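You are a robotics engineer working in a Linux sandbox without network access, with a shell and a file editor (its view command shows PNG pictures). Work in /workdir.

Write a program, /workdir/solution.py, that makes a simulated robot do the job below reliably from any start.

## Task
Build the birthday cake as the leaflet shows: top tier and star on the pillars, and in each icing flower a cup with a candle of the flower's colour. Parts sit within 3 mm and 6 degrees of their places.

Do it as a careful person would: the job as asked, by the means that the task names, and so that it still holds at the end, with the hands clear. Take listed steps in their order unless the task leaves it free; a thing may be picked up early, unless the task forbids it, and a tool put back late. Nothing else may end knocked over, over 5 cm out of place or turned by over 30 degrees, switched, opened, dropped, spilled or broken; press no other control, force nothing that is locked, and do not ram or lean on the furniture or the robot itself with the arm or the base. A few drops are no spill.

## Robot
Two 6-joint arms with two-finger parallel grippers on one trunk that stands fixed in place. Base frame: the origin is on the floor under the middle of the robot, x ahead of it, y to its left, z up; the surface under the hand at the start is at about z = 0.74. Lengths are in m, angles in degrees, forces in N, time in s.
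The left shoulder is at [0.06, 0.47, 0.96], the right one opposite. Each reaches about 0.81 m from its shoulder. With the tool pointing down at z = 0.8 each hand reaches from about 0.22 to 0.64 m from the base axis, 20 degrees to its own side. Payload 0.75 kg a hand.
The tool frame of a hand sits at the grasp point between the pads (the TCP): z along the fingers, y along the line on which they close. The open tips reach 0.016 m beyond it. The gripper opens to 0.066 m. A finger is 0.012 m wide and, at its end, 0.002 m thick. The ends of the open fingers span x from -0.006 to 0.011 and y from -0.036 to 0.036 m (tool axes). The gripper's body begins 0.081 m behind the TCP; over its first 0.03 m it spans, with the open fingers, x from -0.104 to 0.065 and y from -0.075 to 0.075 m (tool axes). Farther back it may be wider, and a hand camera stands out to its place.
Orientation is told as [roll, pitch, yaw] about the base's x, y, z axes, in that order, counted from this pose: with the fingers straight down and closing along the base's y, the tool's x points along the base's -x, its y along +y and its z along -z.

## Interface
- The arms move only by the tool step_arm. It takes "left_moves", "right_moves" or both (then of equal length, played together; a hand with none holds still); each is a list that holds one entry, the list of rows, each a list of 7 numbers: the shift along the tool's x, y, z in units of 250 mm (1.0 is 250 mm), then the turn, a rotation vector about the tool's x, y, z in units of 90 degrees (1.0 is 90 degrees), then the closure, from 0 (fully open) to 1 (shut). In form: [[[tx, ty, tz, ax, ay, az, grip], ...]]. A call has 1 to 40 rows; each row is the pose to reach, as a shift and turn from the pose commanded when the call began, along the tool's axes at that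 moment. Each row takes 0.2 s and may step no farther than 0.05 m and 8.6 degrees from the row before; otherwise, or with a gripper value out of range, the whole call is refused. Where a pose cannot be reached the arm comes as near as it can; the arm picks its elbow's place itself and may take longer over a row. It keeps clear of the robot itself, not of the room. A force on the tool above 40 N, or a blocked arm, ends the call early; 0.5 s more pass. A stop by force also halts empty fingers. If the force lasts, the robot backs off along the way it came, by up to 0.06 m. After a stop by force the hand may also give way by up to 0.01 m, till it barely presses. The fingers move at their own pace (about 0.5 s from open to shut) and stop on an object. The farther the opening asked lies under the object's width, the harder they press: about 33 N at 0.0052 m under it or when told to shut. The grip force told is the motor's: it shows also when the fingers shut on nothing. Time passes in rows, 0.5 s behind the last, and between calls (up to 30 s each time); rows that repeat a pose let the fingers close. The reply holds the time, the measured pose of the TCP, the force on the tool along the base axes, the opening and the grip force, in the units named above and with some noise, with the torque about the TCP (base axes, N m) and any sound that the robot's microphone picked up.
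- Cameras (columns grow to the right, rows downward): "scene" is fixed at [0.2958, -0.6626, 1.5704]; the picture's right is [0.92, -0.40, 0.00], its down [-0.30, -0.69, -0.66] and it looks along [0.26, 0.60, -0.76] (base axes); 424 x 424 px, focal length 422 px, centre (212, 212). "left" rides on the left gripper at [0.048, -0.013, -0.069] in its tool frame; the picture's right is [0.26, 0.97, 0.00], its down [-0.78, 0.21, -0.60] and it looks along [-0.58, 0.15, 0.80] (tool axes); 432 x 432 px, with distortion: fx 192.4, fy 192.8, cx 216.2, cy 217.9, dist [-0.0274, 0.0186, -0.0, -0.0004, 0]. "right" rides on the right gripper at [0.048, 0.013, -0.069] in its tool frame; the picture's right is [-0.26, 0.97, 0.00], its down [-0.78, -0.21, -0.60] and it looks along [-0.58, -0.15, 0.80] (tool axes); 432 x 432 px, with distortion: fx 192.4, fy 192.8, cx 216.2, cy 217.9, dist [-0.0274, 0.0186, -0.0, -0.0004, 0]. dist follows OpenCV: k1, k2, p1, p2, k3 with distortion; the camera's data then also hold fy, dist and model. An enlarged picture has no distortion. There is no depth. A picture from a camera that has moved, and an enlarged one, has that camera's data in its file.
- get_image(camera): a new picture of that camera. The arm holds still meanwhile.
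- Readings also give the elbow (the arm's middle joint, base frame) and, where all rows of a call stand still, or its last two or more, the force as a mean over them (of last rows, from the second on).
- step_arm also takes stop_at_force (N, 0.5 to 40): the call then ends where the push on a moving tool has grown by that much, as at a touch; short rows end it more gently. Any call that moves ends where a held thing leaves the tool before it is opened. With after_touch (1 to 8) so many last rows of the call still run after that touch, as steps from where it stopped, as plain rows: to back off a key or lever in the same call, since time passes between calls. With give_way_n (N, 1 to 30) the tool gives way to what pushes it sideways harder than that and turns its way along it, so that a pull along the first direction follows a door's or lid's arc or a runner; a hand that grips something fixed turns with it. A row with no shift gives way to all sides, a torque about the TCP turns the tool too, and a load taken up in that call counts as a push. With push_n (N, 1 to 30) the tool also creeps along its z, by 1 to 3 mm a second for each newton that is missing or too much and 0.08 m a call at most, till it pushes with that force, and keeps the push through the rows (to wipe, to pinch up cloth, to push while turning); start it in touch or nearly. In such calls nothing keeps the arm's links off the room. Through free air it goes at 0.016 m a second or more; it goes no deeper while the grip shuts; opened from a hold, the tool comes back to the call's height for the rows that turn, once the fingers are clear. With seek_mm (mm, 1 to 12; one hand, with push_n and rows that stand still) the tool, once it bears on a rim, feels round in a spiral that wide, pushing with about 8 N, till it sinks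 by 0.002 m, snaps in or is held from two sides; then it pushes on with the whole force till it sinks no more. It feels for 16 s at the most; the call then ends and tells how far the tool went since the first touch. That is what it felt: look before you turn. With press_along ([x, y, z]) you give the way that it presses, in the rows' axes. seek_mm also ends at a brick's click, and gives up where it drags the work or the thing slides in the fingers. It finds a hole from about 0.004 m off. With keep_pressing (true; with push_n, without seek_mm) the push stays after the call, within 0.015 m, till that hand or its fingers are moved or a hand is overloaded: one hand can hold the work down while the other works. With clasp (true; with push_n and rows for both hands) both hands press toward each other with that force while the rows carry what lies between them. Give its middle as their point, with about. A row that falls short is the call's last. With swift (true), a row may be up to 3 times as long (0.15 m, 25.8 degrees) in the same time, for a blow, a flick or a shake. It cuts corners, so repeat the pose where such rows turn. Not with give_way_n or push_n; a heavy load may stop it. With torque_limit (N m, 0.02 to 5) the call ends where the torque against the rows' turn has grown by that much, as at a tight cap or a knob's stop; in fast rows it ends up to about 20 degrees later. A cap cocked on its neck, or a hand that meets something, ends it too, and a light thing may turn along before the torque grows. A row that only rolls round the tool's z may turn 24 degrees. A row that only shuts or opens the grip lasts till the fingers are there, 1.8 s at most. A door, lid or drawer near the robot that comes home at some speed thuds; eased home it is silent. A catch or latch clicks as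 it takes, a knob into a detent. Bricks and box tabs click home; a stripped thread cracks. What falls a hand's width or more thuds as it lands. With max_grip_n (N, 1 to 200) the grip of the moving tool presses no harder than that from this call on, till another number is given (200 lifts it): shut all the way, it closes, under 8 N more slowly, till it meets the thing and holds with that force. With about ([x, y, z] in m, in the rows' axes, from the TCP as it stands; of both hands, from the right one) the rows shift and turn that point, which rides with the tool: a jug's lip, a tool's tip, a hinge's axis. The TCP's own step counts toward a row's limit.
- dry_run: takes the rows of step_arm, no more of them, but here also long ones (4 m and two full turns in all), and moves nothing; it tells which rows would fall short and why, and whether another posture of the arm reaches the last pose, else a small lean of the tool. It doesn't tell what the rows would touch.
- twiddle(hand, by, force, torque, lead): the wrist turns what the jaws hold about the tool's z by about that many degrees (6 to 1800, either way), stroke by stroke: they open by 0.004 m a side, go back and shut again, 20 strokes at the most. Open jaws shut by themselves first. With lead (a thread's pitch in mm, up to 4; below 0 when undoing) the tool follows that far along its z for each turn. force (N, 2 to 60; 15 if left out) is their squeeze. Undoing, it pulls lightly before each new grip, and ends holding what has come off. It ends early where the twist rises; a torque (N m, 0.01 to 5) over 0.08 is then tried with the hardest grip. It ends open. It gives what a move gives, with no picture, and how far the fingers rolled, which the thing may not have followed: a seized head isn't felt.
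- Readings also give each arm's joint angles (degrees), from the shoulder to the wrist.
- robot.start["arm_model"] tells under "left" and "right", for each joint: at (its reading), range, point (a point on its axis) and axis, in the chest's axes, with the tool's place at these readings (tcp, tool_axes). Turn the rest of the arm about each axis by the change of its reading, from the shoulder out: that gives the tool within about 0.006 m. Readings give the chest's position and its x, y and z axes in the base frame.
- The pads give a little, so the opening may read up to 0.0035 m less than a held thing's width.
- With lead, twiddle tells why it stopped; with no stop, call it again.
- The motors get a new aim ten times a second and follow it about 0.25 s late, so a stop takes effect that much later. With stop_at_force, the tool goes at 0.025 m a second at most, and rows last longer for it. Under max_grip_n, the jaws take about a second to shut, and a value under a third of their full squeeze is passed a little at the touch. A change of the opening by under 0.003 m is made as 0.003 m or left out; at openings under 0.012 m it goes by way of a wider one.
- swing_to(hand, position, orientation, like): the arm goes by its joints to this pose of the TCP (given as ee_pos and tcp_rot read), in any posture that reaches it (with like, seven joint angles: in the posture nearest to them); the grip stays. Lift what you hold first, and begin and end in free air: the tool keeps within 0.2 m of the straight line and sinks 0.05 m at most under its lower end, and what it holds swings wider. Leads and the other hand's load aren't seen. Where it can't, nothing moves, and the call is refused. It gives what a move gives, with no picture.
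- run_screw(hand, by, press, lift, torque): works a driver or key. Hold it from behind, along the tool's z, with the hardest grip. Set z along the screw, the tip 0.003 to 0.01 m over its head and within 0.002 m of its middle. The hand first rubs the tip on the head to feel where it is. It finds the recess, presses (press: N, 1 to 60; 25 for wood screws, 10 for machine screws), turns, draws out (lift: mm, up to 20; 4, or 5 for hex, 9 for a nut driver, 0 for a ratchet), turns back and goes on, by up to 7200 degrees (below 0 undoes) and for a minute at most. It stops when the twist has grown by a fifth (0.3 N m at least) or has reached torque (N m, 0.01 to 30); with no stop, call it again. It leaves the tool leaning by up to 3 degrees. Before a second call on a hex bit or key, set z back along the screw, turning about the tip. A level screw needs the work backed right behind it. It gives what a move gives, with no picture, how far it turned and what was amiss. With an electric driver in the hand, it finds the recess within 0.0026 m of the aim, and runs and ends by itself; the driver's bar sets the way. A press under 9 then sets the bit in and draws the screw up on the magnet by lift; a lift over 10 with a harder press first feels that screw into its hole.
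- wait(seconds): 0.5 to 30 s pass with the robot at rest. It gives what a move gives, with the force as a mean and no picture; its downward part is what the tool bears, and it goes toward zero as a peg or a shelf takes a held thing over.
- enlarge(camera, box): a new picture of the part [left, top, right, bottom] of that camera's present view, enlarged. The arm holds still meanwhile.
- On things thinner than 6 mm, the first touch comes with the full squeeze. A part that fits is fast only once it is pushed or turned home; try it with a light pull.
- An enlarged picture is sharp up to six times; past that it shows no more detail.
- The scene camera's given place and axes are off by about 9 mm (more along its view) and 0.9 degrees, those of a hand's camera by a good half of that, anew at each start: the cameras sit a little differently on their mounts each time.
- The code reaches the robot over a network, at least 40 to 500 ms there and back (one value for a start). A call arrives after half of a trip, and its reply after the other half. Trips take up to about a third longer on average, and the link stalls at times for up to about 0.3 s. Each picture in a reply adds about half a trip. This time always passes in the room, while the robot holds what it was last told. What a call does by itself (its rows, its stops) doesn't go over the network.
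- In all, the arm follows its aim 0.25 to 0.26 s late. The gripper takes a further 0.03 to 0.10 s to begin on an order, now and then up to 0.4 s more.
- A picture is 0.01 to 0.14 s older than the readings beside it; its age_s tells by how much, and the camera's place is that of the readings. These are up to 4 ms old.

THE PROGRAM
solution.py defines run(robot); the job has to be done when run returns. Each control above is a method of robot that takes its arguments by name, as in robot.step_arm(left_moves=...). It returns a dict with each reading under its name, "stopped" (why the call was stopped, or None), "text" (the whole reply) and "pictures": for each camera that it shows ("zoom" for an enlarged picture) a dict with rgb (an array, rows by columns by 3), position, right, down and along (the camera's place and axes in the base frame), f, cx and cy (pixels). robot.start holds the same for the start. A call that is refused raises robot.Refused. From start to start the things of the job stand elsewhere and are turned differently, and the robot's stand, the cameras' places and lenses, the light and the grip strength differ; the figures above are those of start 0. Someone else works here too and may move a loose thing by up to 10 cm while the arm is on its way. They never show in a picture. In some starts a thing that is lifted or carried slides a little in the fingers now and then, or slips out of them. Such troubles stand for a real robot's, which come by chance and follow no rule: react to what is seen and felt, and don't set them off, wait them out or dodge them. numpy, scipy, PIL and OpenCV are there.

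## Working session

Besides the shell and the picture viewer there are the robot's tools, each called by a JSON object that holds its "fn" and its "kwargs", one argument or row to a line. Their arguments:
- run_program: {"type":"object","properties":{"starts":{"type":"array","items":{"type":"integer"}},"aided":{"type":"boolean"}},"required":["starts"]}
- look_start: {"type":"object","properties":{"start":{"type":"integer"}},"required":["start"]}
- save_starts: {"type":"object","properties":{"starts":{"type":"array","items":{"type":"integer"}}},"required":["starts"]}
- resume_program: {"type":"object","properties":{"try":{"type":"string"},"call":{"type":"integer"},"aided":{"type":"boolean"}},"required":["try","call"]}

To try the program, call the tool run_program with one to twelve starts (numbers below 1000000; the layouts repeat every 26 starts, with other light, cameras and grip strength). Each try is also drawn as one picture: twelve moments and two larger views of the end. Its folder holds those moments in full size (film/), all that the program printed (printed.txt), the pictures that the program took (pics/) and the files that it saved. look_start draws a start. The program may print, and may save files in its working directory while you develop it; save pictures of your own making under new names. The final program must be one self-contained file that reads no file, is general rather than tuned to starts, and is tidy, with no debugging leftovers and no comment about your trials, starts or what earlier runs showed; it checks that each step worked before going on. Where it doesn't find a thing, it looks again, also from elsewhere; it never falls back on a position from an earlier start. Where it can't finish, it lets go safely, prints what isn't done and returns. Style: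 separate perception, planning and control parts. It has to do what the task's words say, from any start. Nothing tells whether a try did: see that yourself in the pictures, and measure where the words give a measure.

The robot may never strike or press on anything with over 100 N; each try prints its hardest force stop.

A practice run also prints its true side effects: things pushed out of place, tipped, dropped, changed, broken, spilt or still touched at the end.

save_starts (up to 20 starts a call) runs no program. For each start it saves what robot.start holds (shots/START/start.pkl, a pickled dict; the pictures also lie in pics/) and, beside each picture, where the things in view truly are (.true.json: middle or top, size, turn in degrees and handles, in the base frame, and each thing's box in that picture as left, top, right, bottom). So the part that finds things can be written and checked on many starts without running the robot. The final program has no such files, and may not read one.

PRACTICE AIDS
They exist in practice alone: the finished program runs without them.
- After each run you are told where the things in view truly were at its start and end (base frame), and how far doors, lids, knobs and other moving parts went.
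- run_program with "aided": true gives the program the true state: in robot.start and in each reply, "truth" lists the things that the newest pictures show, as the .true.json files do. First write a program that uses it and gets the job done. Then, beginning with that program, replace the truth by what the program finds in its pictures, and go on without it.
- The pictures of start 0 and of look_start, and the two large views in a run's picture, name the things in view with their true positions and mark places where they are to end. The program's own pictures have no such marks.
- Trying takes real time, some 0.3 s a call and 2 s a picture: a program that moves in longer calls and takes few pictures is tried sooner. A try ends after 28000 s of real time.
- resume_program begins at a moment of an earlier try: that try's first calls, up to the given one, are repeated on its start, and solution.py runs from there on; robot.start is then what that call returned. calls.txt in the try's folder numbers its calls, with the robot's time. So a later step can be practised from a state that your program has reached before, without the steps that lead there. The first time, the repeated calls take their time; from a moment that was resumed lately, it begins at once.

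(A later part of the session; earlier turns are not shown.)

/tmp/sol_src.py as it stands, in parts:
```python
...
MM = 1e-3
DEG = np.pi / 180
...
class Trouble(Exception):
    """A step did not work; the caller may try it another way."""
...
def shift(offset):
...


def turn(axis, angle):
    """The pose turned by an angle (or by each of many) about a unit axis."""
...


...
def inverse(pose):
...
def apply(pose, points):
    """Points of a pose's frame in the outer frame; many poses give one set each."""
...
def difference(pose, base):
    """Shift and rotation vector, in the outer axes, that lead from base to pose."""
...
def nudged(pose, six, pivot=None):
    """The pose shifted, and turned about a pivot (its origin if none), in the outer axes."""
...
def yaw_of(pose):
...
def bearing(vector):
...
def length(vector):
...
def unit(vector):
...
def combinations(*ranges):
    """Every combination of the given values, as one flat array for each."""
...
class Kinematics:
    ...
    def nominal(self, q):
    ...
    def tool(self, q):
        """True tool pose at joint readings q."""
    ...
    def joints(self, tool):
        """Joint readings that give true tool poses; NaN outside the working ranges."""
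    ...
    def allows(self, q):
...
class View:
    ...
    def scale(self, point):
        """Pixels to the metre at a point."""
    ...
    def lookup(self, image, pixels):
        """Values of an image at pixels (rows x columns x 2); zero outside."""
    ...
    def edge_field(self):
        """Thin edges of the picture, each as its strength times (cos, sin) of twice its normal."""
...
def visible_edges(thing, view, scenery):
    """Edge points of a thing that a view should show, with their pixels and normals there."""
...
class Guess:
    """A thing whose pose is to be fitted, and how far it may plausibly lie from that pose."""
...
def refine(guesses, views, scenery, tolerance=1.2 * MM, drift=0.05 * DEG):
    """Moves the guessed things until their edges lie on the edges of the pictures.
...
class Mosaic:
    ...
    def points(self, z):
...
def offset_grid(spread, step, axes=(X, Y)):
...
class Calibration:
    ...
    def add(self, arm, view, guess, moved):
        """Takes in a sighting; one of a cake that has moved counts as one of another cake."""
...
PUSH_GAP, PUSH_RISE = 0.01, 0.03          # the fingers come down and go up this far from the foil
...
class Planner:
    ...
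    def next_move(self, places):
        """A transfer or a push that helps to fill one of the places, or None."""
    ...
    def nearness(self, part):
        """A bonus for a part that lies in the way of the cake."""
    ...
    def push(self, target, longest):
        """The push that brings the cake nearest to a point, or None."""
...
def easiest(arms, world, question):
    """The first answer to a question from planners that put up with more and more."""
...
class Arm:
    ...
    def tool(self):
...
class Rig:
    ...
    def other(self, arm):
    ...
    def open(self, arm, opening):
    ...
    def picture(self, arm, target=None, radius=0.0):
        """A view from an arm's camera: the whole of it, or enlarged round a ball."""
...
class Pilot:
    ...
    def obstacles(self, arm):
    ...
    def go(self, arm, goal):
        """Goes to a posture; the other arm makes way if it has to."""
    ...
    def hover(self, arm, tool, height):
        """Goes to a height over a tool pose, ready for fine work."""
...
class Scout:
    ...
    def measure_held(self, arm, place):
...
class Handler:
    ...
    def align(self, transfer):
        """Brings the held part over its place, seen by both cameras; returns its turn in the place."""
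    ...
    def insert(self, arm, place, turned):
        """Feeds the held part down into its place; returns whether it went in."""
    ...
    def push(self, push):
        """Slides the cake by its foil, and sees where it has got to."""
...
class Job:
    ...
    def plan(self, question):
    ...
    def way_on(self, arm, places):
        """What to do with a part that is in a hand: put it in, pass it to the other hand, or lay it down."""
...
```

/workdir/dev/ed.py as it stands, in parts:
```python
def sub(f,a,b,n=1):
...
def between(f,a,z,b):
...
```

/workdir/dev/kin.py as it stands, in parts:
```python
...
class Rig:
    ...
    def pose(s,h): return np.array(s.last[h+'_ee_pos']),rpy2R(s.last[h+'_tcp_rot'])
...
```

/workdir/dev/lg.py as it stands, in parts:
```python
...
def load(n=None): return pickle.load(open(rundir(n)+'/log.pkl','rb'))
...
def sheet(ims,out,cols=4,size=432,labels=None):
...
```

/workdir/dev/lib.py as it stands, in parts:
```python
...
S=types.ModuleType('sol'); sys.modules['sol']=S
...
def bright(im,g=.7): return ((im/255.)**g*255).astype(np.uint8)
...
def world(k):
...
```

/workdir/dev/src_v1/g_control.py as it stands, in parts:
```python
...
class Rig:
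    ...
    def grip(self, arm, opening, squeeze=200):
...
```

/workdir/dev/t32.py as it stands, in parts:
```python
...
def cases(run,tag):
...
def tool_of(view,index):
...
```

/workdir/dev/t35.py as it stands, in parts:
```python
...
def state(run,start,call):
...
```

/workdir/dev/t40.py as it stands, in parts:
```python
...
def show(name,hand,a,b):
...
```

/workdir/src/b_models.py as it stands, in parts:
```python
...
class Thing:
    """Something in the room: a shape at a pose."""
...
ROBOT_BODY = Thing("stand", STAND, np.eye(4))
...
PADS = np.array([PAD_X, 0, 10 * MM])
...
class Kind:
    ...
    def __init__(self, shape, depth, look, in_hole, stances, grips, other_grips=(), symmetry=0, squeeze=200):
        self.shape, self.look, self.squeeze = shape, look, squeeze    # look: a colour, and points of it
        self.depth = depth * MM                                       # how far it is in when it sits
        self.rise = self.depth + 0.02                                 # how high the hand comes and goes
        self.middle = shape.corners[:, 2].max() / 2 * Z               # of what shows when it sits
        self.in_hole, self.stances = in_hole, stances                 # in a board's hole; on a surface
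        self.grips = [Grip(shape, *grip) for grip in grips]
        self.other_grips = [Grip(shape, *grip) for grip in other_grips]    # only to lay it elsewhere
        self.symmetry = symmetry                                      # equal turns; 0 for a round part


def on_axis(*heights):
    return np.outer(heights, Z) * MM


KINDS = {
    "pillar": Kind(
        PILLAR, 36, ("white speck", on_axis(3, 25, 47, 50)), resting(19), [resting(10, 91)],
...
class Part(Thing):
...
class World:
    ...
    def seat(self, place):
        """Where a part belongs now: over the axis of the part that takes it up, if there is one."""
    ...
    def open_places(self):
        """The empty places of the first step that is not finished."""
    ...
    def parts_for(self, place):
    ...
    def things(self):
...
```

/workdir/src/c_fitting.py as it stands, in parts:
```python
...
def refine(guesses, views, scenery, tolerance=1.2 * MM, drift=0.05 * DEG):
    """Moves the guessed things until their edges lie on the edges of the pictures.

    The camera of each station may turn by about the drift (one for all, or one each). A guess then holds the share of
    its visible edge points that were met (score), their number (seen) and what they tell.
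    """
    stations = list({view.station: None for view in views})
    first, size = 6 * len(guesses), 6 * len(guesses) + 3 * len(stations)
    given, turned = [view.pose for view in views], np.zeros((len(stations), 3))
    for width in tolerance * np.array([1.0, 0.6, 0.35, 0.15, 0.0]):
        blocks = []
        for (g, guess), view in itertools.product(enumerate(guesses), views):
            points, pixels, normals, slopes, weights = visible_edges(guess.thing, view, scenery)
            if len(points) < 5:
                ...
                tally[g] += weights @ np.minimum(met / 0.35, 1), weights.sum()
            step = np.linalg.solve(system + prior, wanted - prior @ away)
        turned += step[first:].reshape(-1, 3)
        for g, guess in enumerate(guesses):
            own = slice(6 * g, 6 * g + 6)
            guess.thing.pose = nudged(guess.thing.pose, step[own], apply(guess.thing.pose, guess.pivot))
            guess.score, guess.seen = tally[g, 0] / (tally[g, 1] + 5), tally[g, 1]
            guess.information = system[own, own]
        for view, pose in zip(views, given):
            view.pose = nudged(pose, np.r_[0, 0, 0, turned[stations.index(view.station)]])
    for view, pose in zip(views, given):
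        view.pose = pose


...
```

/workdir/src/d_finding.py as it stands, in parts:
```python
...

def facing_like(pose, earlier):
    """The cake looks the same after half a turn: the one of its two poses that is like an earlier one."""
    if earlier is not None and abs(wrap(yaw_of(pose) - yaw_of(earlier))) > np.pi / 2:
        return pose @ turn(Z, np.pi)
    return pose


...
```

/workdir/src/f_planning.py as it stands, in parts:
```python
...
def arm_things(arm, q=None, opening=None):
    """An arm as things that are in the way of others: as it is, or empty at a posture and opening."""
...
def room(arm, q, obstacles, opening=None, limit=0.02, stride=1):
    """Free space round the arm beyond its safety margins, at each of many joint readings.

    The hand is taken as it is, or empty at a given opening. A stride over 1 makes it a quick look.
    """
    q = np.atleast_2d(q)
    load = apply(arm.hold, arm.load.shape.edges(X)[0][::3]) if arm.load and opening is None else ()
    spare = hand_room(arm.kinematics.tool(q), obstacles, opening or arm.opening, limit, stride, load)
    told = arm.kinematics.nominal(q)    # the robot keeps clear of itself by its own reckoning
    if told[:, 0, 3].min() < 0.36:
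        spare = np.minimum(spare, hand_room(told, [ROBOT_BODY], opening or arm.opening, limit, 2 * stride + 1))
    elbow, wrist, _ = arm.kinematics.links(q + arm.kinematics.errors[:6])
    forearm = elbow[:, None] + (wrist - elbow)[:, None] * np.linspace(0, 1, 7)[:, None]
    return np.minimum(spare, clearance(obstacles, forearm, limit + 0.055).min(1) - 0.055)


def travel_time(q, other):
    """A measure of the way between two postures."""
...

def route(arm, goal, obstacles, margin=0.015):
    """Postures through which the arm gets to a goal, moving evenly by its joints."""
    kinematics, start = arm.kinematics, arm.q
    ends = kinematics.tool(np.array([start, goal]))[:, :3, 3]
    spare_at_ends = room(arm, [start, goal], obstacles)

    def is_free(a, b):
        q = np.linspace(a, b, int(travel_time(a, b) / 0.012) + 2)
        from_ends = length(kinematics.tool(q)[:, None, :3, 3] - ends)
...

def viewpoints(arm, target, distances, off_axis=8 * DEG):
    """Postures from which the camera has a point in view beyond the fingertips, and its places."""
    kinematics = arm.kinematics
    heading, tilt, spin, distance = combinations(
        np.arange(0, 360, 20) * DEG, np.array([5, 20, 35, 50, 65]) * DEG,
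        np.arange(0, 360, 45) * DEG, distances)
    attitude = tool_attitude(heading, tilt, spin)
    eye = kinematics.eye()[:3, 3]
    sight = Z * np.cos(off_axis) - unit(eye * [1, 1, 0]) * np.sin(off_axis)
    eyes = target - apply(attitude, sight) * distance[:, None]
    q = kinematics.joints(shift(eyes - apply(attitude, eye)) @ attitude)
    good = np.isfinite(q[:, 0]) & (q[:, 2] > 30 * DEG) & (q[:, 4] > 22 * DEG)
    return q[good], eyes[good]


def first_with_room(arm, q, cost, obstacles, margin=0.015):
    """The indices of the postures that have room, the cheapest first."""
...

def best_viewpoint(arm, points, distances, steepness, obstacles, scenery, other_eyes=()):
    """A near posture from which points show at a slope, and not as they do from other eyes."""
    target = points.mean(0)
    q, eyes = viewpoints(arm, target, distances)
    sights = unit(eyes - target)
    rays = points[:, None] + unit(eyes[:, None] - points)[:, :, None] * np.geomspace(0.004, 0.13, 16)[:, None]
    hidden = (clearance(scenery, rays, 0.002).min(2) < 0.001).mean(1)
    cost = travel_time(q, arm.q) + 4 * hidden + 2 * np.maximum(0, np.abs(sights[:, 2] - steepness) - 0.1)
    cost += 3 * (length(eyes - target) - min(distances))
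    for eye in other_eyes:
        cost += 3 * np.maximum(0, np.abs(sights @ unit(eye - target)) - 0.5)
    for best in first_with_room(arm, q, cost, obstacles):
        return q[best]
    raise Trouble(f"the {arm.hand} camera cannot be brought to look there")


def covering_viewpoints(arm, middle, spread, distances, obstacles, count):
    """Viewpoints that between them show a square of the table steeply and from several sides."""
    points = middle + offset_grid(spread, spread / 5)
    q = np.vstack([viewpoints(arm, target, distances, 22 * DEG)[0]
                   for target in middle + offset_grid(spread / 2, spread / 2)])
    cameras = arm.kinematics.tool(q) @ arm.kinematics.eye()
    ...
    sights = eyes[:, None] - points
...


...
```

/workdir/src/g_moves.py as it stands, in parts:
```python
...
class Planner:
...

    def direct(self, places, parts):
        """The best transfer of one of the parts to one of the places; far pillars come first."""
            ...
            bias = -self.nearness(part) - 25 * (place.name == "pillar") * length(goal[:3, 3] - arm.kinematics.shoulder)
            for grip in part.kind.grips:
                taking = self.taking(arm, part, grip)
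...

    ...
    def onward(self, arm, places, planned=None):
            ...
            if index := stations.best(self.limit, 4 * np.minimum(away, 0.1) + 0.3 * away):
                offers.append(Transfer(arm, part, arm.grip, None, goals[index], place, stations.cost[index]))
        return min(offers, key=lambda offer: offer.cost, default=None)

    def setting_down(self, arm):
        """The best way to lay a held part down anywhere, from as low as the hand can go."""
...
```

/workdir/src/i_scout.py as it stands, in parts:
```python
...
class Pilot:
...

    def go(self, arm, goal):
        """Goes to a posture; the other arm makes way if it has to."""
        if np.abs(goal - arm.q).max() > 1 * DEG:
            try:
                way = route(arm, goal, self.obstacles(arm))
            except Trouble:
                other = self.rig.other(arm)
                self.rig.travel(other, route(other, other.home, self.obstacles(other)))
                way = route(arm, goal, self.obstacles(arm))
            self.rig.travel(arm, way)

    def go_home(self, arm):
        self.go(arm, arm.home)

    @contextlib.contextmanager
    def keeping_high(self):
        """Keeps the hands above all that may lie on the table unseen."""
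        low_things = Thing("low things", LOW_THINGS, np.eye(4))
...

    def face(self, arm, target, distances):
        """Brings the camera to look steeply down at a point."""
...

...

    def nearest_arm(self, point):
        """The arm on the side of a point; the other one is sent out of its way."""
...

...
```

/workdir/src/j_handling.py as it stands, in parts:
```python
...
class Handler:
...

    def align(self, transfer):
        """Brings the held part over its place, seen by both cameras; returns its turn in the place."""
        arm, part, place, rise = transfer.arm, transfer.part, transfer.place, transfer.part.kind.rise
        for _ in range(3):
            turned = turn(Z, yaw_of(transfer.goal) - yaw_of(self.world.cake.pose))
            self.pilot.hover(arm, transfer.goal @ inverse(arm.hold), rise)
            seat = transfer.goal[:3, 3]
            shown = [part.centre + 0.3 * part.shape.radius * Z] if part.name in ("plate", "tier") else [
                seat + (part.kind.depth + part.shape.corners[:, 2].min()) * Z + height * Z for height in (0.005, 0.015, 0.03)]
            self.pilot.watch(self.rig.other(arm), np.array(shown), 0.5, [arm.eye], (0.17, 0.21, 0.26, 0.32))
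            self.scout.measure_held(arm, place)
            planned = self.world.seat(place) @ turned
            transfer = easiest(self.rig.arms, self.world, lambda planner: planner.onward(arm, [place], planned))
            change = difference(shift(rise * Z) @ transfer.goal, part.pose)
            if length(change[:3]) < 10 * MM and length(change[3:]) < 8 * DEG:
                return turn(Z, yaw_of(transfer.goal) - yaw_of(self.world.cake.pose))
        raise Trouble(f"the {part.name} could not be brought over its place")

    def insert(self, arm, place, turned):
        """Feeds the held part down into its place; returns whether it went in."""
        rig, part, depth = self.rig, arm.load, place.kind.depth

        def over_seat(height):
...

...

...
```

```bash
cd /workdir/dev; cat lib.py; cat shim.py; cat build.sh; cat x8.py; cat ed.py
```

```text
import glob,sys,types,numpy as np,cv2,pickle,time
np.set_printoptions(precision=4,suppress=True,linewidth=200)
def source(): return ''.join(open(f).read() for f in sorted(glob.glob('/workdir/src/[a-z]_*.py')))
S=types.ModuleType('sol'); sys.modules['sol']=S
open('/tmp/sol_src.py','w').write(source())
exec(compile(source(),'/tmp/sol_src.py','exec'),S.__dict__)
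globals().update({k:v for k,v in S.__dict__.items() if not k.startswith('__')})
from lg import load,picof,sheet,plot,rundir
def campose(p): return make_pose(Rotation.from_matrix(np.array([p['right'],p['down'],p['along']]).T).as_matrix(),p['position'])
def overlay(view,things,scenery=(),k=2,col=(0,255,0)):
    im=cv2.resize(view.rgb,None,fx=k,fy=k,interpolation=cv2.INTER_CUBIC)
    for t in things:
        for u in visible_edges(t,view,scenery)[1]: cv2.circle(im,tuple(np.rint(((u+.5)*k-.5)*16).astype(int).tolist()),14,col,-1,cv2.LINE_AA,4)
    return im
exec(compile(open('/workdir/dev/shim.py').read(),'shim','exec'),S.__dict__); loads=S.loads; dumps=S.dumps
def rdir(n,s=None): return sorted(glob.glob(f'/workdir/runs/{n:03d}_start{"*" if s is None else s}'))[-1]
def rec(d): r=pickle.load(open(d+'/rec.pkl','rb')); r['dir']=d; return r
import functools,os
@functools.lru_cache(None)
def _files(d): return sorted((f for f in glob.glob(d+'/pics/*.png') if not os.path.basename(f).startswith('000_')),key=lambda f:int(os.path.basename(f).split('_')[0]))
def png(d,n,cam=None): return np.ascontiguousarray(cv2.imread(_files(d)[n-1] if n else f'{d}/pics/000_{cam}.png')[...,::-1])
def marks(r,tag): return [loads(b) for n,t,b in r['marks'] if t==tag]
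def revive(v,d,n):
    if hasattr(v,'middle'):
        p=dict(rgb=png(d,n),f=v.focal[0],fy=v.focal[1],cx=v.middle[0]+.5,cy=v.middle[1]+.5,dist=v.distortion if v.distortion.any() else None)
        return View(p,v.pose,v.station,v.occluders)
def alltruth(r):
    out=[]
    for l in [r['start']]+[l.get('reply',{}) for l in r['log']]:
        for t in l.get('truth',[]) or []:
            if not any(o['name']==t['name'] and np.linalg.norm(np.subtract(o['centre'],t['centre']))<.004 for o in out): out.append(t)
    return out
def truthframe(job,T):
    c=[t for t in T if 'iced' in t['name']][0]; P=job.world.cake.pose; yaw=yaw_of(P)+wrap(c['yaw']*DEG-yaw_of(P),np.pi)
    return P@inverse(planar(*c['centre'][:2],CAKE_TOP,yaw))
def surveys():
    for d in [rdir(11)]+sorted(glob.glob('/workdir/runs/012_*')):
        r=rec(d); job=marks(r,'calibrated')[0]; M=marks(r,'survey')
        yield r,job,[revive(v,d,n-1) for v,z,n in M],[revive(z,d,n) for v,z,n in M]
def unslim(v,d):
    v.rgb=png(d,v.n); v.smooth=cv2.GaussianBlur(v.rgb.astype(np.float32),(0,0),0.9); return v
def bright(im,g=.7): return ((im/255.)**g*255).astype(np.uint8)
def worlds():
    out={}
    for d in sorted(glob.glob('/workdir/runs/0*')):
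        if int(os.path.basename(d)[:3])>=17 and os.path.exists(d+'/rec.pkl'):
            f=f'/workdir/dev/worlds/{int(d.split("start")[1])%26}.pkl'
            if not os.path.exists(f):
                M=[b for n,t,b in rec(d)['marks'] if t=='surveyed']
                if M and len(loads(M[0]).world.loose)==19: open(f,'wb').write(M[0])
    return sorted(int(os.path.basename(f)[:-4]) for f in glob.glob('/workdir/dev/worlds/*.pkl'))
def world(k):
    job=loads(open(f'/workdir/dev/worlds/{k}.pkl','rb').read()); W=job.world; N=World(); W.steps,W.places=N.steps,N.places; W.cake_home=W.cake.pose[:3,3].copy(); W.unseen=[]; W.failures=[]; W.fixtures=N.fixtures+[f for f in W.fixtures if f.name not in('stand','shoulders')]; W.lost=[]
    for a in job.rig.arms: a.grip=None
    for p in W.loose: p.was_laid=False
    return job
def topview(W,arms=(),size=520,lo=(.12,-.2),span=.8):
    im=np.full((size,size,3),235,np.uint8); k=size/span
    for t in sorted(W.things()+[t for a in arms for t in arm_things(a)[:3]],key=lambda t:t.centre[2]-(t.name in('board',))):
        if t.name in('shoulders','stand'): continue
        col=dict(board=(240,190,200),cake=(170,220,200),leaflet=(200,200,200),stand=(90,90,90),cup=(0,0,0) if t.pose[2,2]<.5 and t.pose[2,2]>-.5 else (200,0,0) if t.pose[2,2]<0 else (0,150,0),palm=(120,120,160)).get(t.name,(60,60,200))
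        P=apply(t.pose,t.shape.corners)[:,:2]; px=np.c_[size-(P[:,1]-lo[1])*k,size-(P[:,0]-lo[0])*k]
        cv2.fillConvexPoly(im,cv2.convexHull((px*16).astype(np.int32)),col,cv2.LINE_AA,4)
    return im


# ---- dev shim
import pickle,time,traceback,io,sys
np.set_printoptions(precision=3,suppress=True,linewidth=200)
class Rec:
    def __init__(s,robot): s.r=robot; s.start=robot.start; s.Refused=robot.Refused; s.log=[]; s.n=0; s.truth=list(robot.start.get('truth',[])); s.t=0; s.real=0; s.marks=[]
    def __getattr__(s,name):
        def f(**k):
            t=time.time()
            try: r=getattr(s.r,name)(**k)
            except s.Refused as e: s.log.append(dict(name=name,args=k,refused=str(e))); raise
            s.real+=time.time()-t; s.t=r.get('t',s.t)
            if r.get('pictures'): s.n+=1
            if r.get('truth'): s.truth=r['truth']
            small={**r,'pictures':{c:{**p,'rgb':s.n} for c,p in r.get('pictures',{}).items()}}
            if r.get('stopped') or 'sound' in r.get('text','') or 'hear' in r.get('text',''): print('   !',len(s.log)+1,name,r.get('stopped'),[l for l in r['text'].split('\n') if 'left_' not in l and 'right_' not in l and 'chest' not in l][1:])
            s.log.append(dict(name=name,args=k,reply=small,dt=time.time()-t)); return r
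        return f
_NAMED={id(v):k for k,v in list(globals().items()) if isinstance(v,Shape)}; _NAMED.update({id(v):'KINDS:'+k for k,v in KINDS.items()})
class _P(pickle.Pickler):
    def persistent_id(s,o):
        if id(o) in _NAMED: return _NAMED[id(o)]
        if isinstance(o,np.ndarray) and o.shape==(432,432,3): return 'BLANK'
        if isinstance(o,type) and globals().get(o.__name__) is o: return o.__name__
        if type(o).__name__ in('Rec','Replay'): return 'REC'
class _U(pickle.Unpickler):
    def persistent_load(s,k): return np.zeros((432,432,3),np.uint8) if k=='BLANK' else KINDS[k[6:]] if k.startswith('KINDS:') else globals().get(k,STAND)
def dumps(o): b=io.BytesIO(); _P(b).dump(o); return b.getvalue()
def loads(b): return _U(io.BytesIO(b)).load()
REC=None
def mark(tag,o=None): REC.marks.append((len(REC.log),tag,dumps(o)))
def dev(main):
    def run(robot):
        global REC
        REC=Rec(robot); t=time.time(); c=time.process_time(); out=sys.stdout; sys.stdout=buf=io.StringIO()
        try: main(REC)
        except Exception: print(traceback.format_exc()[-1500:])
        sys.stdout=out; open('full.txt','w').write(buf.getvalue()); print(''.join(l for l in buf.getvalue().splitlines(True) if l.startswith(('#','   !','Traceback')) or 'Error' in l)[-700:])
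        print(f'calls {len(REC.log)} pics {REC.n} sim {REC.t:.0f} real {time.time()-t:.0f} in calls {REC.real:.0f}')
        pickle.dump(dict(start={**robot.start,'pictures':{c:{**p,'rgb':0} for c,p in robot.start.get('pictures',{}).items()}},log=REC.log,marks=REC.marks),open('rec.pkl','wb'))
    return run
def resumed(robot,d,tag,index=0):
    r=pickle.load(open(f'/workdir/runs/{d}/rec.pkl','rb')); job=loads([m for m in r['marks'] if m[1]==tag][index][2]); job.rig.robot=robot
    setjob(job); return job,r
def alltruth(r):
    out=[]
    for l in [r['start']]+[l.get('reply',{}) for l in r['log']]:
        for t in l.get('truth',[]) or []:
            if not any(o['name']==t['name'] and np.linalg.norm(np.subtract(o['centre'],t['centre']))<.004 for o in out): out.append(t)
    return out
def truthframe(job,T):
    c=[t for t in T if 'iced' in t['name']][0]; P=job.world.cake.pose; yaw=yaw_of(P)+wrap(c['yaw']*DEG-yaw_of(P),np.pi)
    return P@inverse(planar(*c['centre'][:2],CAKE_TOP,yaw))
def slim(v):
    import copy
    w=copy.copy(v); w.rgb=w.smooth=None; return w
def LOG(tag,*a,extra=()):
    if REC is None: return
    out=[]
    for x in a:
        if isinstance(x,View): mark('view',(tag,slim(x),[Thing(t.name,t.shape,t.pose) for t in JOB.world.things()+list(extra)+[r.load for r in JOB.rig.arms if r.load]]))
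        elif isinstance(x,Guess): out.append(f'[{x.score:.2f}/{x.seen:.0f}]')
        elif isinstance(x,np.ndarray) and x.shape==(6,) and not tag.startswith('down'): out.append(' '.join(f'{v:.1f}' for v in x[:3]/MM)+' / '+' '.join(f'{v:.1f}' for v in x[3:]/DEG)+';')
        elif isinstance(x,np.ndarray): out.append(' '.join(f'{v:.1f}' for v in x.ravel())+';')
        elif isinstance(x,float): out.append(f'{x:.4g}' if abs(x)<.1 else f'{x:.2f}')
        else: out.append(str(x))
    if tag.startswith('  '): print(tag.strip()[0]+':',*out,end=' ')
    elif out: print(len(REC.log),tag,*out)
def setjob(j):
    global JOB; JOB=j
_picture=Rig.picture
def _pic(self,*a,**k):
    v=_picture(self,*a,**k); v.n=REC.n; return v
Rig.picture=_pic
def CHECKPOINT(tag):
    if REC is not None: mark(tag,JOB); print(f'@{len(REC.log)}',end=' ')
#!/bin/bash
cd /workdir; cat src/[a-z]_*.py dev/shim.py dev/$1 > solution.py; python3 -c "import ast;ast.parse(open('/workdir/solution.py').read())"
def main(robot):
    job=Job(robot); setjob(job); job.build(); job.finish()
    print('# setbacks',job.setbacks,'undone',[str(p) for p in job.world.places if not p.part])
run=dev(main)
def sub(f,a,b,n=1):
    f=f if '/' in f else [g for g in __import__('glob').glob('/workdir/src/*.py') if g.split('/')[-1].startswith(f+'_')][0]
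    s=open(f).read(); assert s.count(a)>=1,(f,a[:60],s.count(a)); assert n==0 or s.count(a)==n,(f,a[:60],s.count(a)); open(f,'w').write(s.replace(a,b))
def between(f,a,z,b):
    f=[g for g in __import__('glob').glob('/workdir/src/*.py') if g.split('/')[-1].startswith(f+'_')][0]
    s=open(f).read(); assert s.count(a)==1,(a,s.count(a)); i=s.index(a); j=s.index(z,i+len(a)) if z else len(s); open(f,'w').write(s[:i]+b+s[j:])
```

```bash
cd /workdir/dev; cp -r ../src src_v4; cat > e1.py <<'EOF'
from ed import *
sub('f','''    told = arm.kinematics.nominal(q)    # the robot keeps clear of itself by its own reckoning
    if told[:, 0, 3].min() < 0.36:''','''    told = arm.kinematics.nominal(q)    # the robot keeps clear of itself by its own reckoning
    if ROBOT_BODY in obstacles and told[:, 0, 3].min() < 0.36:''')
between('f','def route(arm','def viewpoints(','''def way_out(arm, q, obstacles):
    """Postures, a short step apart, in which the hand gets ever farther from what is near it."""
    directions = unit(np.stack(combinations((0, -1, 1), (0, -1, 1), (0, 1)), -1)[1:])
    way = [q]
    for step in (0.008, 0.012, 0.016, 0.02, 0.03, 0.03, 0.03):
        onward = arm.kinematics.joints(shift(step * directions) @ arm.kinematics.tool(way[-1]))
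        choices = np.vstack([way[-1], onward[np.isfinite(onward[:, 0])]])
        best = room(arm, choices, obstacles, limit=0.05).argmax()
        if best == 0:
            break
        way.append(choices[best])
    return way


def detours(arm, ends, obstacles):
    """Postures by which a way between two others may lead round obstacles."""
    kinematics, ways = arm.kinematics, [way_out(arm, q, obstacles) for q in ends]
    postures = [arm.home] + ways[0][1:] + ways[1][1:]
    for q, (up, back) in itertools.product((ways[0][-1], ways[1][-1], np.mean(ends, axis=0)),
                                           ((0.04, 0), (0.08, 0.02), (0.14, 0.06), (0.1, 0.14))):
        retreat = up * Z - back * apply(turn(Z, q[0]), X)
        postures.append(kinematics.joints(shift(retreat) @ kinematics.tool(q)))
    postures += [np.r_[arm.home[:3], q[3:]] for q in ends] + [np.r_[q[0], arm.home[1:]] for q in ends]
    return [q for q in postures if np.isfinite(q).all()]


def route(arm, goal, obstacles, margin=0.015):
    """Postures through which the arm gets to a goal, moving evenly by its joints.

    Near an end that has less room than the margin, the way needs only to gain room steadily.
    """
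    kinematics, ends = arm.kinematics, np.array([arm.q, goal])
    if room(arm, goal, obstacles) < -6 * MM:
        raise Trouble(f"no room for the {arm.hand} arm")
    pinching = [thing for thing in obstacles if room(arm, arm.q, [thing]) < -3 * MM]
    groups = [[thing for thing in obstacles if thing not in pinching]] + [[thing] for thing in pinching]
    spare_at_ends = [room(arm, ends, group) for group in groups]

    def is_free(a, b):
        q = np.linspace(a, b, int(travel_time(a, b) / 0.012) + 2)
        from_ends = length(kinematics.tool(q)[:, None, :3, 3] - kinematics.tool(ends)[:, :3, 3])
        needed = [np.minimum((spare - 2 * MM + 0.15 * from_ends).min(1), margin) for spare in spare_at_ends]
        return (kinematics.allows(q) | (from_ends[:, 0] < 0.15)).all() and all(
            (room(arm, q[first::4], group) >= least[first::4]).all()
            for first in range(min(4, len(q))) for group, least in zip(groups, needed))

    if is_free(*ends):
        return [goal]
    nodes = [*ends, *detours(arm, ends, obstacles)]
    reached, offers = set(), [(0.0, 0, [])]
    while offers:
        offers.sort(key=lambda offer: -offer[0] - 1.5 * travel_time(nodes[offer[1]], goal))
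        cost, node, way = offers.pop()
        if node in reached or (way and not is_free(nodes[way[-1]], nodes[node])):
            continue
        if node == 1:
            return [nodes[n] for n in way[1:]] + [goal]
        reached.add(node)
        offers += [(cost + 0.03 + travel_time(nodes[node], q), n, way + [node])
                   for n, q in enumerate(nodes) if n not in reached]
    raise Trouble(f"no free way for the {arm.hand} arm")


''')
EOF
python3 e1.py; cat > t47.py <<'EOF'
from t35 import *
# routes to the hover poses of candle places in the states that had no free way
for s,c in ((43,1093),(44,1002),(44,1035),(44,1312),(45,978),(45,1011)):
    job,r,rep=state(30,s,c); W=job.world; W.fixtures[0]=S.ROBOT_BODY
    print('==',s,c,[a.load and a.load.name for a in job.rig.arms])
    places=W.open_places()
    try:
        h=next((a for a in job.rig.arms if a.load),None)
        mv=job.way_on(h,places) if h else job.plan(lambda p:p.next_move(places) if places and W.parts_for(places[0]) else p.push(W.cake_home,.09))
    except Trouble as e: print(e); continue
    a=mv.arm
    if isinstance(mv,Push): a.opening=1e-3; goal=shift(PUSH_RISE*Z-PUSH_GAP*unit(mv.way))@mv.tool
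    else:
        if not a.load: a.load,a.hold,a.opening=mv.part,inverse(mv.grasp),mv.grip.width; W.loose.remove(mv.part); a.q=a.postures(shift(mv.part.kind.rise*Z)@mv.part.pose@mv.grasp)
        goal=shift(mv.part.kind.rise*Z)@mv.goal@inverse(a.hold)
    q=a.postures(goal); ob=job.pilot.obstacles(a)
    print(type(mv).__name__,a.hand,goal[:3,3],'room',room(a,[a.q,q],ob)*1000,[(t.name,int(1000*x[0])) for t in ob if (x:=room(a,q,[t],None,.1))[0]<.015])
    for k in range(2):
        t=time.time()
        try: w=route(a,q,job.pilot.obstacles(a)); print(len(w),[np.round(a.kinematics.tool(x)[:3,3],3) for x in w],time.time()-t); break
        except Trouble as e: print(e,time.time()-t); b=job.rig.other(a); b.q=b.home
EOF
python3 t47.py
```

```text
== 43 1093 ['candle', None]
Transfer left [ 0.445 -0.128  0.912] room [11.313 16.948] []
3 [array([0.499, 0.06 , 0.95 ]), array([ 0.402, -0.107,  1.087]), array([ 0.445, -0.128,  0.912])] 0.9257462024688721
== 44 1002 ['candle', None]
Transfer left [0.534 0.235 0.813] room [-33.234  15.047] []
2 [array([0.534, 0.227, 0.813]), array([0.534, 0.235, 0.813])] 0.4696793556213379
== 44 1035 ['candle', None]
Transfer left [ 0.376 -0.092  0.913] room [12.9  13.56] [('plate', 13)]
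3 [array([0.472, 0.148, 0.967]), array([ 0.326, -0.054,  1.073]), array([ 0.376, -0.092,  0.913])] 1.4644315242767334
== 44 1312 [None, None]
Push right [ 0.286 -0.018  0.788] room [17.803  4.4  ] [('stand', 4)]
4 [array([ 0.461, -0.112,  1.021]), array([ 0.264, -0.045,  1.048]), array([ 0.294, -0.018,  0.816]), array([ 0.286, -0.018,  0.788])] 3.2984366416931152
== 45 978 ['candle', None]
Transfer left [ 0.314 -0.152  0.905] room [14.193 14.556] [('plate', 14)]
3 [array([0.392, 0.121, 0.937]), array([ 0.282, -0.134,  1.066]), array([ 0.314, -0.152,  0.905])] 0.8657388687133789
== 45 1011 ['candle', None]
Transfer left [ 0.308 -0.153  0.914] room [20.    15.208] []
3 [array([0.422, 0.072, 0.969]), array([ 0.27 , -0.145,  1.061]), array([ 0.308, -0.153,  0.914])] 0.7711875438690186
```

```bash
cd /workdir/dev; cat > e2.py <<'EOF'
from ed import *
sub('f','''def way_out(arm''','''class NoWay(Trouble):
    """An arm cannot get where it should."""


def way_out(arm''')
sub('f','raise Trouble(f"no room for the {arm.hand} arm")','raise NoWay(f"no room for the {arm.hand} arm")')
sub('f','raise Trouble(f"no free way for the {arm.hand} arm")','raise NoWay(f"no free way for the {arm.hand} arm")')
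between('f','def best_viewpoint(','    target = points.mean(0)','''def good_viewpoints(arm, points, distances, steepness, obstacles, scenery, other_eyes=()):
    """Near postures from which points show at a slope, and not as they do from other eyes; the best first."""
''')
between('f','''    for best in first_with_room(arm, q, cost, obstacles):
        return q[best]''','def covering_viewpoints','''    return (q[index] for index in first_with_room(arm, q, cost, obstacles))


''')
between('i','    def go(self, arm, goal):','    def go_home','''    def go(self, arm, goal):
        """Goes to a posture; the other arm makes way if it has to, unless it is showing a part."""
        other = self.rig.other(arm)
        if np.abs(goal - arm.q).max() < 1 * DEG:
            return
        if other.load and goal is not arm.home:
            return self.travel(arm, goal)
        with contextlib.suppress(NoWay):
            if room(arm, goal, arm_things(other)) > 0.01:
                return self.travel(arm, goal)
        self.travel(other, other.home)
        self.travel(arm, goal)

    def travel(self, arm, goal):
        self.rig.travel(arm, route(arm, goal, self.obstacles(arm)))

''')
between('i','    def face(self','    def nearest_arm','''    def go_to_look(self, arm, postures):
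        """Goes to one of the first few postures that can be reached."""
        for q in itertools.islice(postures, 0, 16, 4):
            with contextlib.suppress(NoWay):
                return self.go(arm, q)
        raise NoWay(f"the {arm.hand} camera cannot be brought to look there")

    def face(self, arm, target, distances):
        """Brings the camera to look steeply down at a point."""
        q, eyes = viewpoints(arm, target, distances)
        cost = travel_time(q, arm.q) + 2 * np.maximum(0, 0.8 - unit(eyes - target)[:, 2])
        self.go_to_look(arm, (q[index] for index in first_with_room(arm, q, cost, self.obstacles(arm))))

    def watch(self, arm, points, steepness, other_eyes=(), distances=(0.15, 0.19, 0.24), reserved=()):
        """Brings the camera to where points show well, and not as they do from other eyes.

        The arm stays out of the reserved room, which is given as things.
        """
        obstacles = [*self.obstacles(arm), *reserved]
        scenery = self.world.things() + arm_things(self.rig.other(arm))[:3]
        self.go_to_look(arm, good_viewpoints(arm, points, distances, steepness, obstacles, scenery, other_eyes))

''')
sub('i','''            except Trouble:
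                return None
            views.append(self.rig.picture(arm, point, kind''','''            except NoWay:
                return None
            views.append(self.rig.picture(arm, point, kind''')
between('j','    def align(self','    def insert(','''    def align(self, transfer):
        """Brings the held part over its place, seen by both cameras; returns its turn in the place."""
        arm, part, place, rise = transfer.arm, transfer.part, transfer.place, transfer.part.kind.rise
        watcher = self.rig.other(arm)

        def lowered():
            return arm_things(arm, arm.postures(transfer.goal @ inverse(arm.hold)), arm.grip.opening)

        for _ in range(3):
            turned = turn(Z, yaw_of(transfer.goal) - yaw_of(self.world.cake.pose))
            self.pilot.hover(arm, transfer.goal @ inverse(arm.hold), rise)
            shown = apply(transfer.goal, part.kind.watched)
            self.pilot.watch(watcher, shown, 0.5, [arm.eye], (0.17, 0.21, 0.26, 0.32), lowered())
            self.scout.measure_held(arm, place)
            planned = self.world.seat(place) @ turned
            transfer = easiest(self.rig.arms, self.world, lambda planner: planner.onward(arm, [place], planned))
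            change = difference(shift(rise * Z) @ transfer.goal, part.pose)
            if length(change[:3]) < 10 * MM and length(change[3:]) < 8 * DEG and room(watcher, watcher.q, lowered()) > 0:
                return turn(Z, yaw_of(transfer.goal) - yaw_of(self.world.cake.pose))
        raise Trouble(f"the {part.name} could not be brought over its place")

''')
sub('b','''        self.symmetry = symmetry                                      # equal turns; 0 for a round part
''','''        self.symmetry = symmetry                                      # equal turns; 0 for a round part

    @property
    def watched(self):
        """Points over the seated part's pose that a second camera should see while it is put in."""
        if self.in_hole is None:
            return np.array([self.shape.centre + (self.rise + 0.3 * self.shape.radius) * Z])
        return on_axis(5, 15, 30) + (self.depth + self.shape.corners[:, 2].min()) * Z
''')
between('g','    def direct(self','            for grip in part.kind.grips:','''    @staticmethod
    def remoteness(arm, goal, place):
        """A bonus for the far pillars, to which the near ones would bar the way."""
        return 25 * (place.name == "pillar") * length(goal[:3, 3] - arm.kinematics.shoulder)

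    def direct(self, places, parts):
        """The best transfer of one of the parts to one of the places, or None."""
        best, bound = None, np.inf
        for arm, part, place in itertools.product(self.arms, parts, places):
            goal = self.world.cake.pose @ place.local
            bias = -self.nearness(part) - self.remoteness(arm, goal, place)
''')
sub('g','''place, stations.cost[index]))
        return min(offers, key=lambda offer: offer.cost, default=None)

    def setting_down''','''place, stations.cost[index]))
        return min(offers, key=lambda offer: offer.cost - self.remoteness(arm, offer.goal, offer.place), default=None)

    def setting_down''')
EOF
python3 e2.py; cat t46.py; grep -a -h "TRANSFER.*LAY" ../runs/0[23]*/full.txt | awk '{for(i=1;i<=NF;i++) if($i=="TRANSFER") print $(i+2)}' | sort | uniq -c; ./lg.sh 030 53 330 470 | cut -c1-220 | head -40
```

```text
from t32 import *
C=list(cases(30,'offered')); print([(s,n) for s,n,_,_ in C]); seen=set(); ims=[];lab=[]
for s,n,V,th in C:
    key=(s,tuple(np.round(V[0].eye*30)),n//60)
    if key in seen: continue
    seen.add(key)
    for v in V: v.rgb=bright(v.rgb,.8); ims.append(overlay(v,[th[-1]],[])); lab.append(f'{s} {n}')
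sheet(ims[:30],'/workdir/pics/o.png',6,320,lab); print(len(ims))
      7 candle
      6 cup
      1 pillar
      4 plate
331 measure [0.86/310] 0 0 0 / 0 0 0; [0.86/222] -0.2 0.2 0.1 / 0 0 0;
331 slid -0.5 0.3 -0.1 / 0 0 0;
331 aligned 0.1 0.5 -1.4 / -0.1 0 -0.1;
343 in -0.44 0.8 0.7 -0.4 / -0.4 0.5 -0.3;
347 measure [0.90/346] 1.0 0.3 -0.3 / 0 -0.1 0; [0.83/143] 0.4 0.1 -0.2 / 0 0 0.2;
347 sits 0.5 0.2 -0.2; 0.0574 0
@347 347 TRANSFER right pillar 386.9 -276.8 789.6; LAY 250.1 3.6 750; 0.67 0
353 confirm [0.89/120] -0.6 -0.3 0.1 / 0 0.1 -0.4;
361 gripped pillar -0.4 0.4 -2.2 / 0.1 0.1 -0.3; 0.0128
372 laid 1.3 1.5 -1.0 / -0.7 0.7 0.1;
375 confirm [0.13/242] -1.1 -0.6 0.4 / 0.2 0.6 1.1;
375 SETBACK a pillar is no longer where it was
```

```bash
cd /workdir/dev; cat > e3.py <<'EOF'
from ed import *
between('c','''    for view, pose in zip(views, given):
        view.pose = pose


def best_matches''',None,'''    settled = [view.pose for view in views]
    for view, pose in zip(views, given):
        view.pose = pose
    return settled


def overlays(shape, poses, offsets, view, scenery, blur):
    """How many edge points overlay a picture's edges, for each pose shifted by each offset, and how many show."""
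    width = max(1.0, blur * view.scale(apply(poses[0], shape.centre)))
    field = cv2.GaussianBlur(view.edge_field(), (0, 0), width) * width * 2.5
    votes, shown = np.zeros((len(poses), len(offsets))), np.zeros((len(poses), 1))
    for index, pose in enumerate(poses):
        _, pixels, normals, slopes, weights = visible_edges(Thing("", shape, pose), view, scenery)
        some = slice(None, None, 1 + len(pixels) // 130)
        if len(pixels):
            found = view.lookup(field, pixels[some, None] + np.swapaxes(slopes[some] @ offsets.T, 1, 2))
            angle = 2 * bearing(normals[some])[:, None]
            overlay = np.minimum(found[..., 0] * np.cos(angle) + found[..., 1] * np.sin(angle), 0.8)
            votes[index], shown[index] = weights[some] @ overlay * some.step, weights.sum()
    return votes, shown


def best_matches(shape, poses, offsets, views, scenery, blur, count=3):
    """The poses, each shifted by one of the offsets, whose edges best overlay the pictures."""
    votes, shown = map(sum, zip(*(overlays(shape, poses, offsets, view, scenery, blur) for view in views)))
    shares = votes / (shown + 5)
    return [shift(offsets[shares[index].argmax()]) @ poses[index] for index in np.argsort(-shares.max(1))[:count]]
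''')
sub('c','''    The camera of each station may turn by about the drift (one for all, or one each). A guess then holds the share of
    its visible edge points that were met (score), their number (seen) and what they tell.
''','''    The camera of each station may turn by about the drift (one for all, or one each); the poses
    that the cameras settle at are returned. A guess then holds the share of its visible edge
    points that were met (score), their number (seen) and what they tell.
''')
sub('d','''def facing_like(''','''def fit_offered(part, tool, own, other):
    """The best fit of a held part in the views of both arms, which disagree a little on where things are.

    It returns the fit as the holding arm has it, and the shift to where the other arm has the part.
    """
    pads, axes = apply(tool, PADS), tool[:3, :3]
    lengthwise = abs(part.pose[:3, 2] @ axes[:, 1]) > 0.7
    spins = (offset_grid(24 * DEG, 8 * DEG, axes.T[::2]) if lengthwise else offset_grid(42 * DEG, 6 * DEG, axes.T[1:2]))
    swung = np.array([nudged(part.pose, np.r_[0, 0, 0, spin], pads) for spin in spins])
    slides = offset_grid(9 * MM, 1.5 * MM, axes.T[::2])
    misses = offset_grid(4.5 * MM, 1.5 * MM, other.pose[:3, :2].T)
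    own_votes, own_shown = overlays(part.shape, swung, slides, own, [], 1 * MM)
    votes, shown = overlays(part.shape, swung, (slides[:, None] + misses).reshape(-1, 3), other, [], 1 * MM)
    shares = (own_votes[..., None] + votes.reshape(len(spins), len(slides), -1)) / (own_shown + shown + 5)[..., None]
    shares *= 1 - 10 * length(slides)[:, None] - 20 * length(misses)
    fits, given = [], other.pose
    for index in np.argsort(-shares.max((1, 2)))[:5]:
        slide, miss = np.unravel_index(shares[index].argmax(), shares[index].shape)
        start = Part(part.name, shift(slides[slide]) @ swung[index])
        guess = Guess(start, (2, 1, 2), 5 if lengthwise else (2, 5, 2), axes, pads)
        other.pose = shift(-misses[miss]) @ given
        settled = refine([guess], [own, other], [], drift=(0.05 * DEG, 0.7 * DEG))[1]
        other.pose = given
        fits.append((guess, apply(given @ inverse(settled), start.centre) - start.centre))
    return max(fits, key=lambda fit: fit[0].score)


def facing_like(''')
EOF
python3 e3.py; cat > t48.py <<'EOF'
from t32 import *
C=list(cases(30,'offered')); out=[]
for s,n,V,th in C:
    giver=V[0].station[0]; tool=tool_of(V[0],0 if giver=='left' else 1); part=Part(th[-1].name,th[-1].pose)
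    t=time.time(); g,m=fit_offered(part,tool,*V); t=time.time()-t
    loc=inverse(tool)@g.thing.pose; old=inverse(tool)@part.pose
    print(s,n,part.name,'L' if abs(old[1,2])>.7 else 'A',f'{g.score:.2f}/{g.seen:.0f}','slide',np.round((apply(loc,part.shape.centre)-apply(old,part.shape.centre))/MM,1),'tilt',round(np.degrees(np.arccos(min(1,loc[:3,2]@old[:3,2])))),'m',np.round(m/MM,1),round(t,1))
    out.append((s,n,g.thing.pose,m))
pickle.dump(out,open('/tmp/off.pkl','wb'))
EOF
OMP_NUM_THREADS=1 python3 t48.py
```

```text
41 505 cup L 0.89/133 slide [-2.6 -1.5  2. ] tilt 16 m [ 0.3  0.6 -0.1] 2.1
41 567 cup A 0.86/170 slide [-0.7 -0.3  0.1] tilt 5 m [0.7 0.1 0.6] 1.3
41 1106 candle A 0.76/142 slide [-1.   0.2  1.1] tilt 0 m [0.7 1.5 0.2] 0.9
42 452 cup A 0.88/251 slide [ 0.2 -0.1 -0.9] tilt 2 m [-0.7 -0.2 -0.5] 1.1
42 507 cup A 0.91/126 slide [ 1.1  0.  -0.2] tilt 1 m [0.  0.3 0.8] 1.0
42 515 cup A 0.91/129 slide [-0.5 -0.6  0.7] tilt 2 m [0.6 0.6 0.8] 0.9
42 522 cup A 0.91/128 slide [-0.2 -0.6  0.6] tilt 1 m [0.7 0.5 0.8] 1.0
42 580 cup L 0.92/188 slide [ 1.8 -0.2  2.5] tilt 4 m [-1.  -0.4 -0. ] 2.3
42 888 candle A 0.76/131 slide [ 0.2 -0.3  0. ] tilt 1 m [-1.2 -1.9  0.1] 1.2
43 495 cup A 0.89/125 slide [-1.1  0.2 -0. ] tilt 1 m [0.3 0.2 0. ] 1.6
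43 760 cup A 0.87/148 slide [ 0.7 -0.9  0.7] tilt 1 m [ 1.2 -0.1  0.3] 1.2
43 980 candle A 0.88/271 slide [ 0.2 -0.1 -0.5] tilt 3 m [ 0.7 -0.4 -0.8] 1.3
43 1232 candle A 0.79/248 slide [-1.3  0.4  1.3] tilt 1 m [0.3 1.7 1. ] 1.3
44 459 cup L 0.88/196 slide [ 2.  -1.3 -1.4] tilt 7 m [-0.5 -0.   0. ] 2.6
44 466 cup L 0.88/201 slide [ 2.1 -0.6 -0.9] tilt 9 m [-0.  -1.1 -0.2] 2.7
44 473 cup L 0.90/200 slide [ 2.1 -1.  -1.3] tilt 8 m [-0.9  0.1 -0.3] 3.2
44 480 cup L 0.87/204 slide [ 2.2 -0.7 -0.6] tilt 8 m [-0.4 -0.2 -0. ] 2.5
44 510 cup A 0.88/144 slide [-4.1  0.   2.3] tilt 1 m [-0.1  2.2  1.2] 1.3
44 518 cup A 0.86/140 slide [-2.9 -0.1  1.5] tilt 3 m [-0.1  0.4  0.2] 1.2
44 571 cup A 0.86/138 slide [-2.2 -0.2  0.7] tilt 4 m [-0.2 -0.3  0.5] 1.3
44 625 cup L 0.91/212 slide [1.7 0.1 0.1] tilt 12 m [-0.7  0.1  0.5] 2.5
44 761 cup L 0.93/203 slide [1.  1.  0.6] tilt 15 m [-0.2  0.7  0.1] 2.4
44 1193 candle A 0.89/158 slide [-0.5 -0.  -0.1] tilt 0 m [-0.5 -0.5  0.3] 1.0
45 462 cup L 0.78/212 slide [ 0.2 -1.8 -0.6] tilt 13 m [-0.4  0.8 -0.4] 2.4
45 523 cup L 0.87/269 slide [ 2.6 -1.5 -0.5] tilt 19 m [0.2 0.7 0.1] 2.4
45 527 cup L 0.52/113 slide [-0.7 -0.1 -6.8] tilt 29 m [-6.3 -2.   2. ] 2.1
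45 587 cup A 0.89/123 slide [0.1 0.2 0.4] tilt 3 m [ 0.5 -0.6 -0.1] 1.0
45 652 cup L 0.90/203 slide [ 2.8 -0.3 -2. ] tilt 1 m [0.3 0.2 0.2] 2.3
45 692 cup L 0.92/192 slide [ 1.1  0.7 -0.9] tilt 14 m [-0.2 -1.1 -0.7] 2.2
45 696 cup L 0.94/175 slide [4.2 2.3 3.1] tilt 10 m [-0.4 -1.9 -0.6] 2.0
45 1097 candle A 0.91/217 slide [-0.4  0.2 -0.1] tilt 2 m [0.7 0.5 0.2] 1.3
45 1203 candle A 0.88/177 slide [-1.4  0.2 -2.4] tilt 2 m [-0.3 -0.2  0.2] 1.2
45 1207 candle A 0.89/163 slide [-0.  -0.4  0.6] tilt 1 m [-0.9 -0.   0.9] 1.1
54 431 cup L 0.83/167 slide [-0.2 -0.1 -0.5] tilt 2 m [0.1 0.2 0.1] 2.1
54 438 cup L 0.82/213 slide [-0.6  0.7  0.9] tilt 2 m [-0.8  1.3  1. ] 2.2
54 493 cup L 0.83/201 slide [ 0.4 -0.4  1.6] tilt 9 m [-0.1  0.8  0.6] 2.1
54 568 cup L 0.91/195 slide [ 0.9  1.1 -1.3] tilt 15 m [-0.7 -1.2 -0.6] 2.1
54 575 cup L 0.90/183 slide [ 1.6  1.5 -3.1] tilt 11 m [-0.8 -0.8 -0.4] 2.1
54 631 cup L 0.87/184 slide [0.9 1.3 1.1] tilt 15 m [0.5 1.4 0.3] 2.2
54 689 cup L 0.87/153 slide [ 0.9 -0.   0. ] tilt 12 m [ 0.3 -0.5 -0.4] 2.3
54 1146 candle A 0.91/264 slide [-0.5  0.1  0.8] tilt 1 m [-0.2  0.5  0.6] 1.1
57 454 cup A 0.93/127 slide [ 1.1  0.2 -0.1] tilt 1 m [-0.3  0.1  0. ] 1.0
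57 461 cup A 0.93/127 slide [0.6 0.3 0.5] tilt 1 m [-0.4  0.4  0.3] 0.9
57 468 cup A 0.92/127 slide [0.5 0.3 0.5] tilt 1 m [-0.6  0.3  0.2] 1.0
57 475 cup A 0.93/126 slide [ 0.8  0.1 -0. ] tilt 1 m [-0.3  0.  -0.1] 1.0
57 546 cup A 0.87/237 slide [ 0.1  0.1 -1.3] tilt 4 m [-0.3  0.2  0.2] 1.1
57 554 cup A 0.88/243 slide [ 0.4  0.  -1.5] tilt 3 m [-0.1  0.1  0.1] 1.1
57 561 cup A 0.89/242 slide [ 0.2  0.  -1.5] tilt 3 m [-0.4  0.   0.1] 1.1
57 568 cup A 0.87/242 slide [ 0.1 -0.  -1. ] tilt 4 m [-0.5  0.2  0.3] 1.1
57 602 cup A 0.89/233 slide [-0.1  0.1 -1.2] tilt 1 m [-0.3  0.1  0.1] 1.1
57 609 cup A 0.88/244 slide [ 0.2 -0.  -1. ] tilt 1 m [-0.5  0.2  0.2] 1.1
57 616 cup A 0.88/243 slide [ 0.1  0.1 -1.1] tilt 1 m [-0.6  0.4  0.4] 1.0
57 623 cup A 0.88/235 slide [ 0.1  0.2 -1.8] tilt 1 m [-0.4 -0.1  0. ] 1.1
```

```bash
cd /workdir/dev; cat > t49.py <<'EOF'
from t32 import *
C=list(cases(30,'offered')); O=pickle.load(open('/tmp/off.pkl','rb')); ims=[];lab=[]
for (s,n,V,th),(_,_,P,m) in zip(C,O):
    if (s,n) in ((41,505),(42,507),(44,459),(44,510),(45,462),(45,523),(45,527),(54,431),(57,454),(57,546),(41,1106),(45,696)):
        for v,p in zip(V,(P,shift(m)@P)): v.rgb=bright(v.rgb,.8); ims.append(overlay(v,[Part(th[-1].name,p)],[])); lab.append(f'{s} {n}')
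sheet(ims,'/workdir/pics/o.png',6,320,lab)
EOF
python3 t49.py
```

```text
(no output)
```

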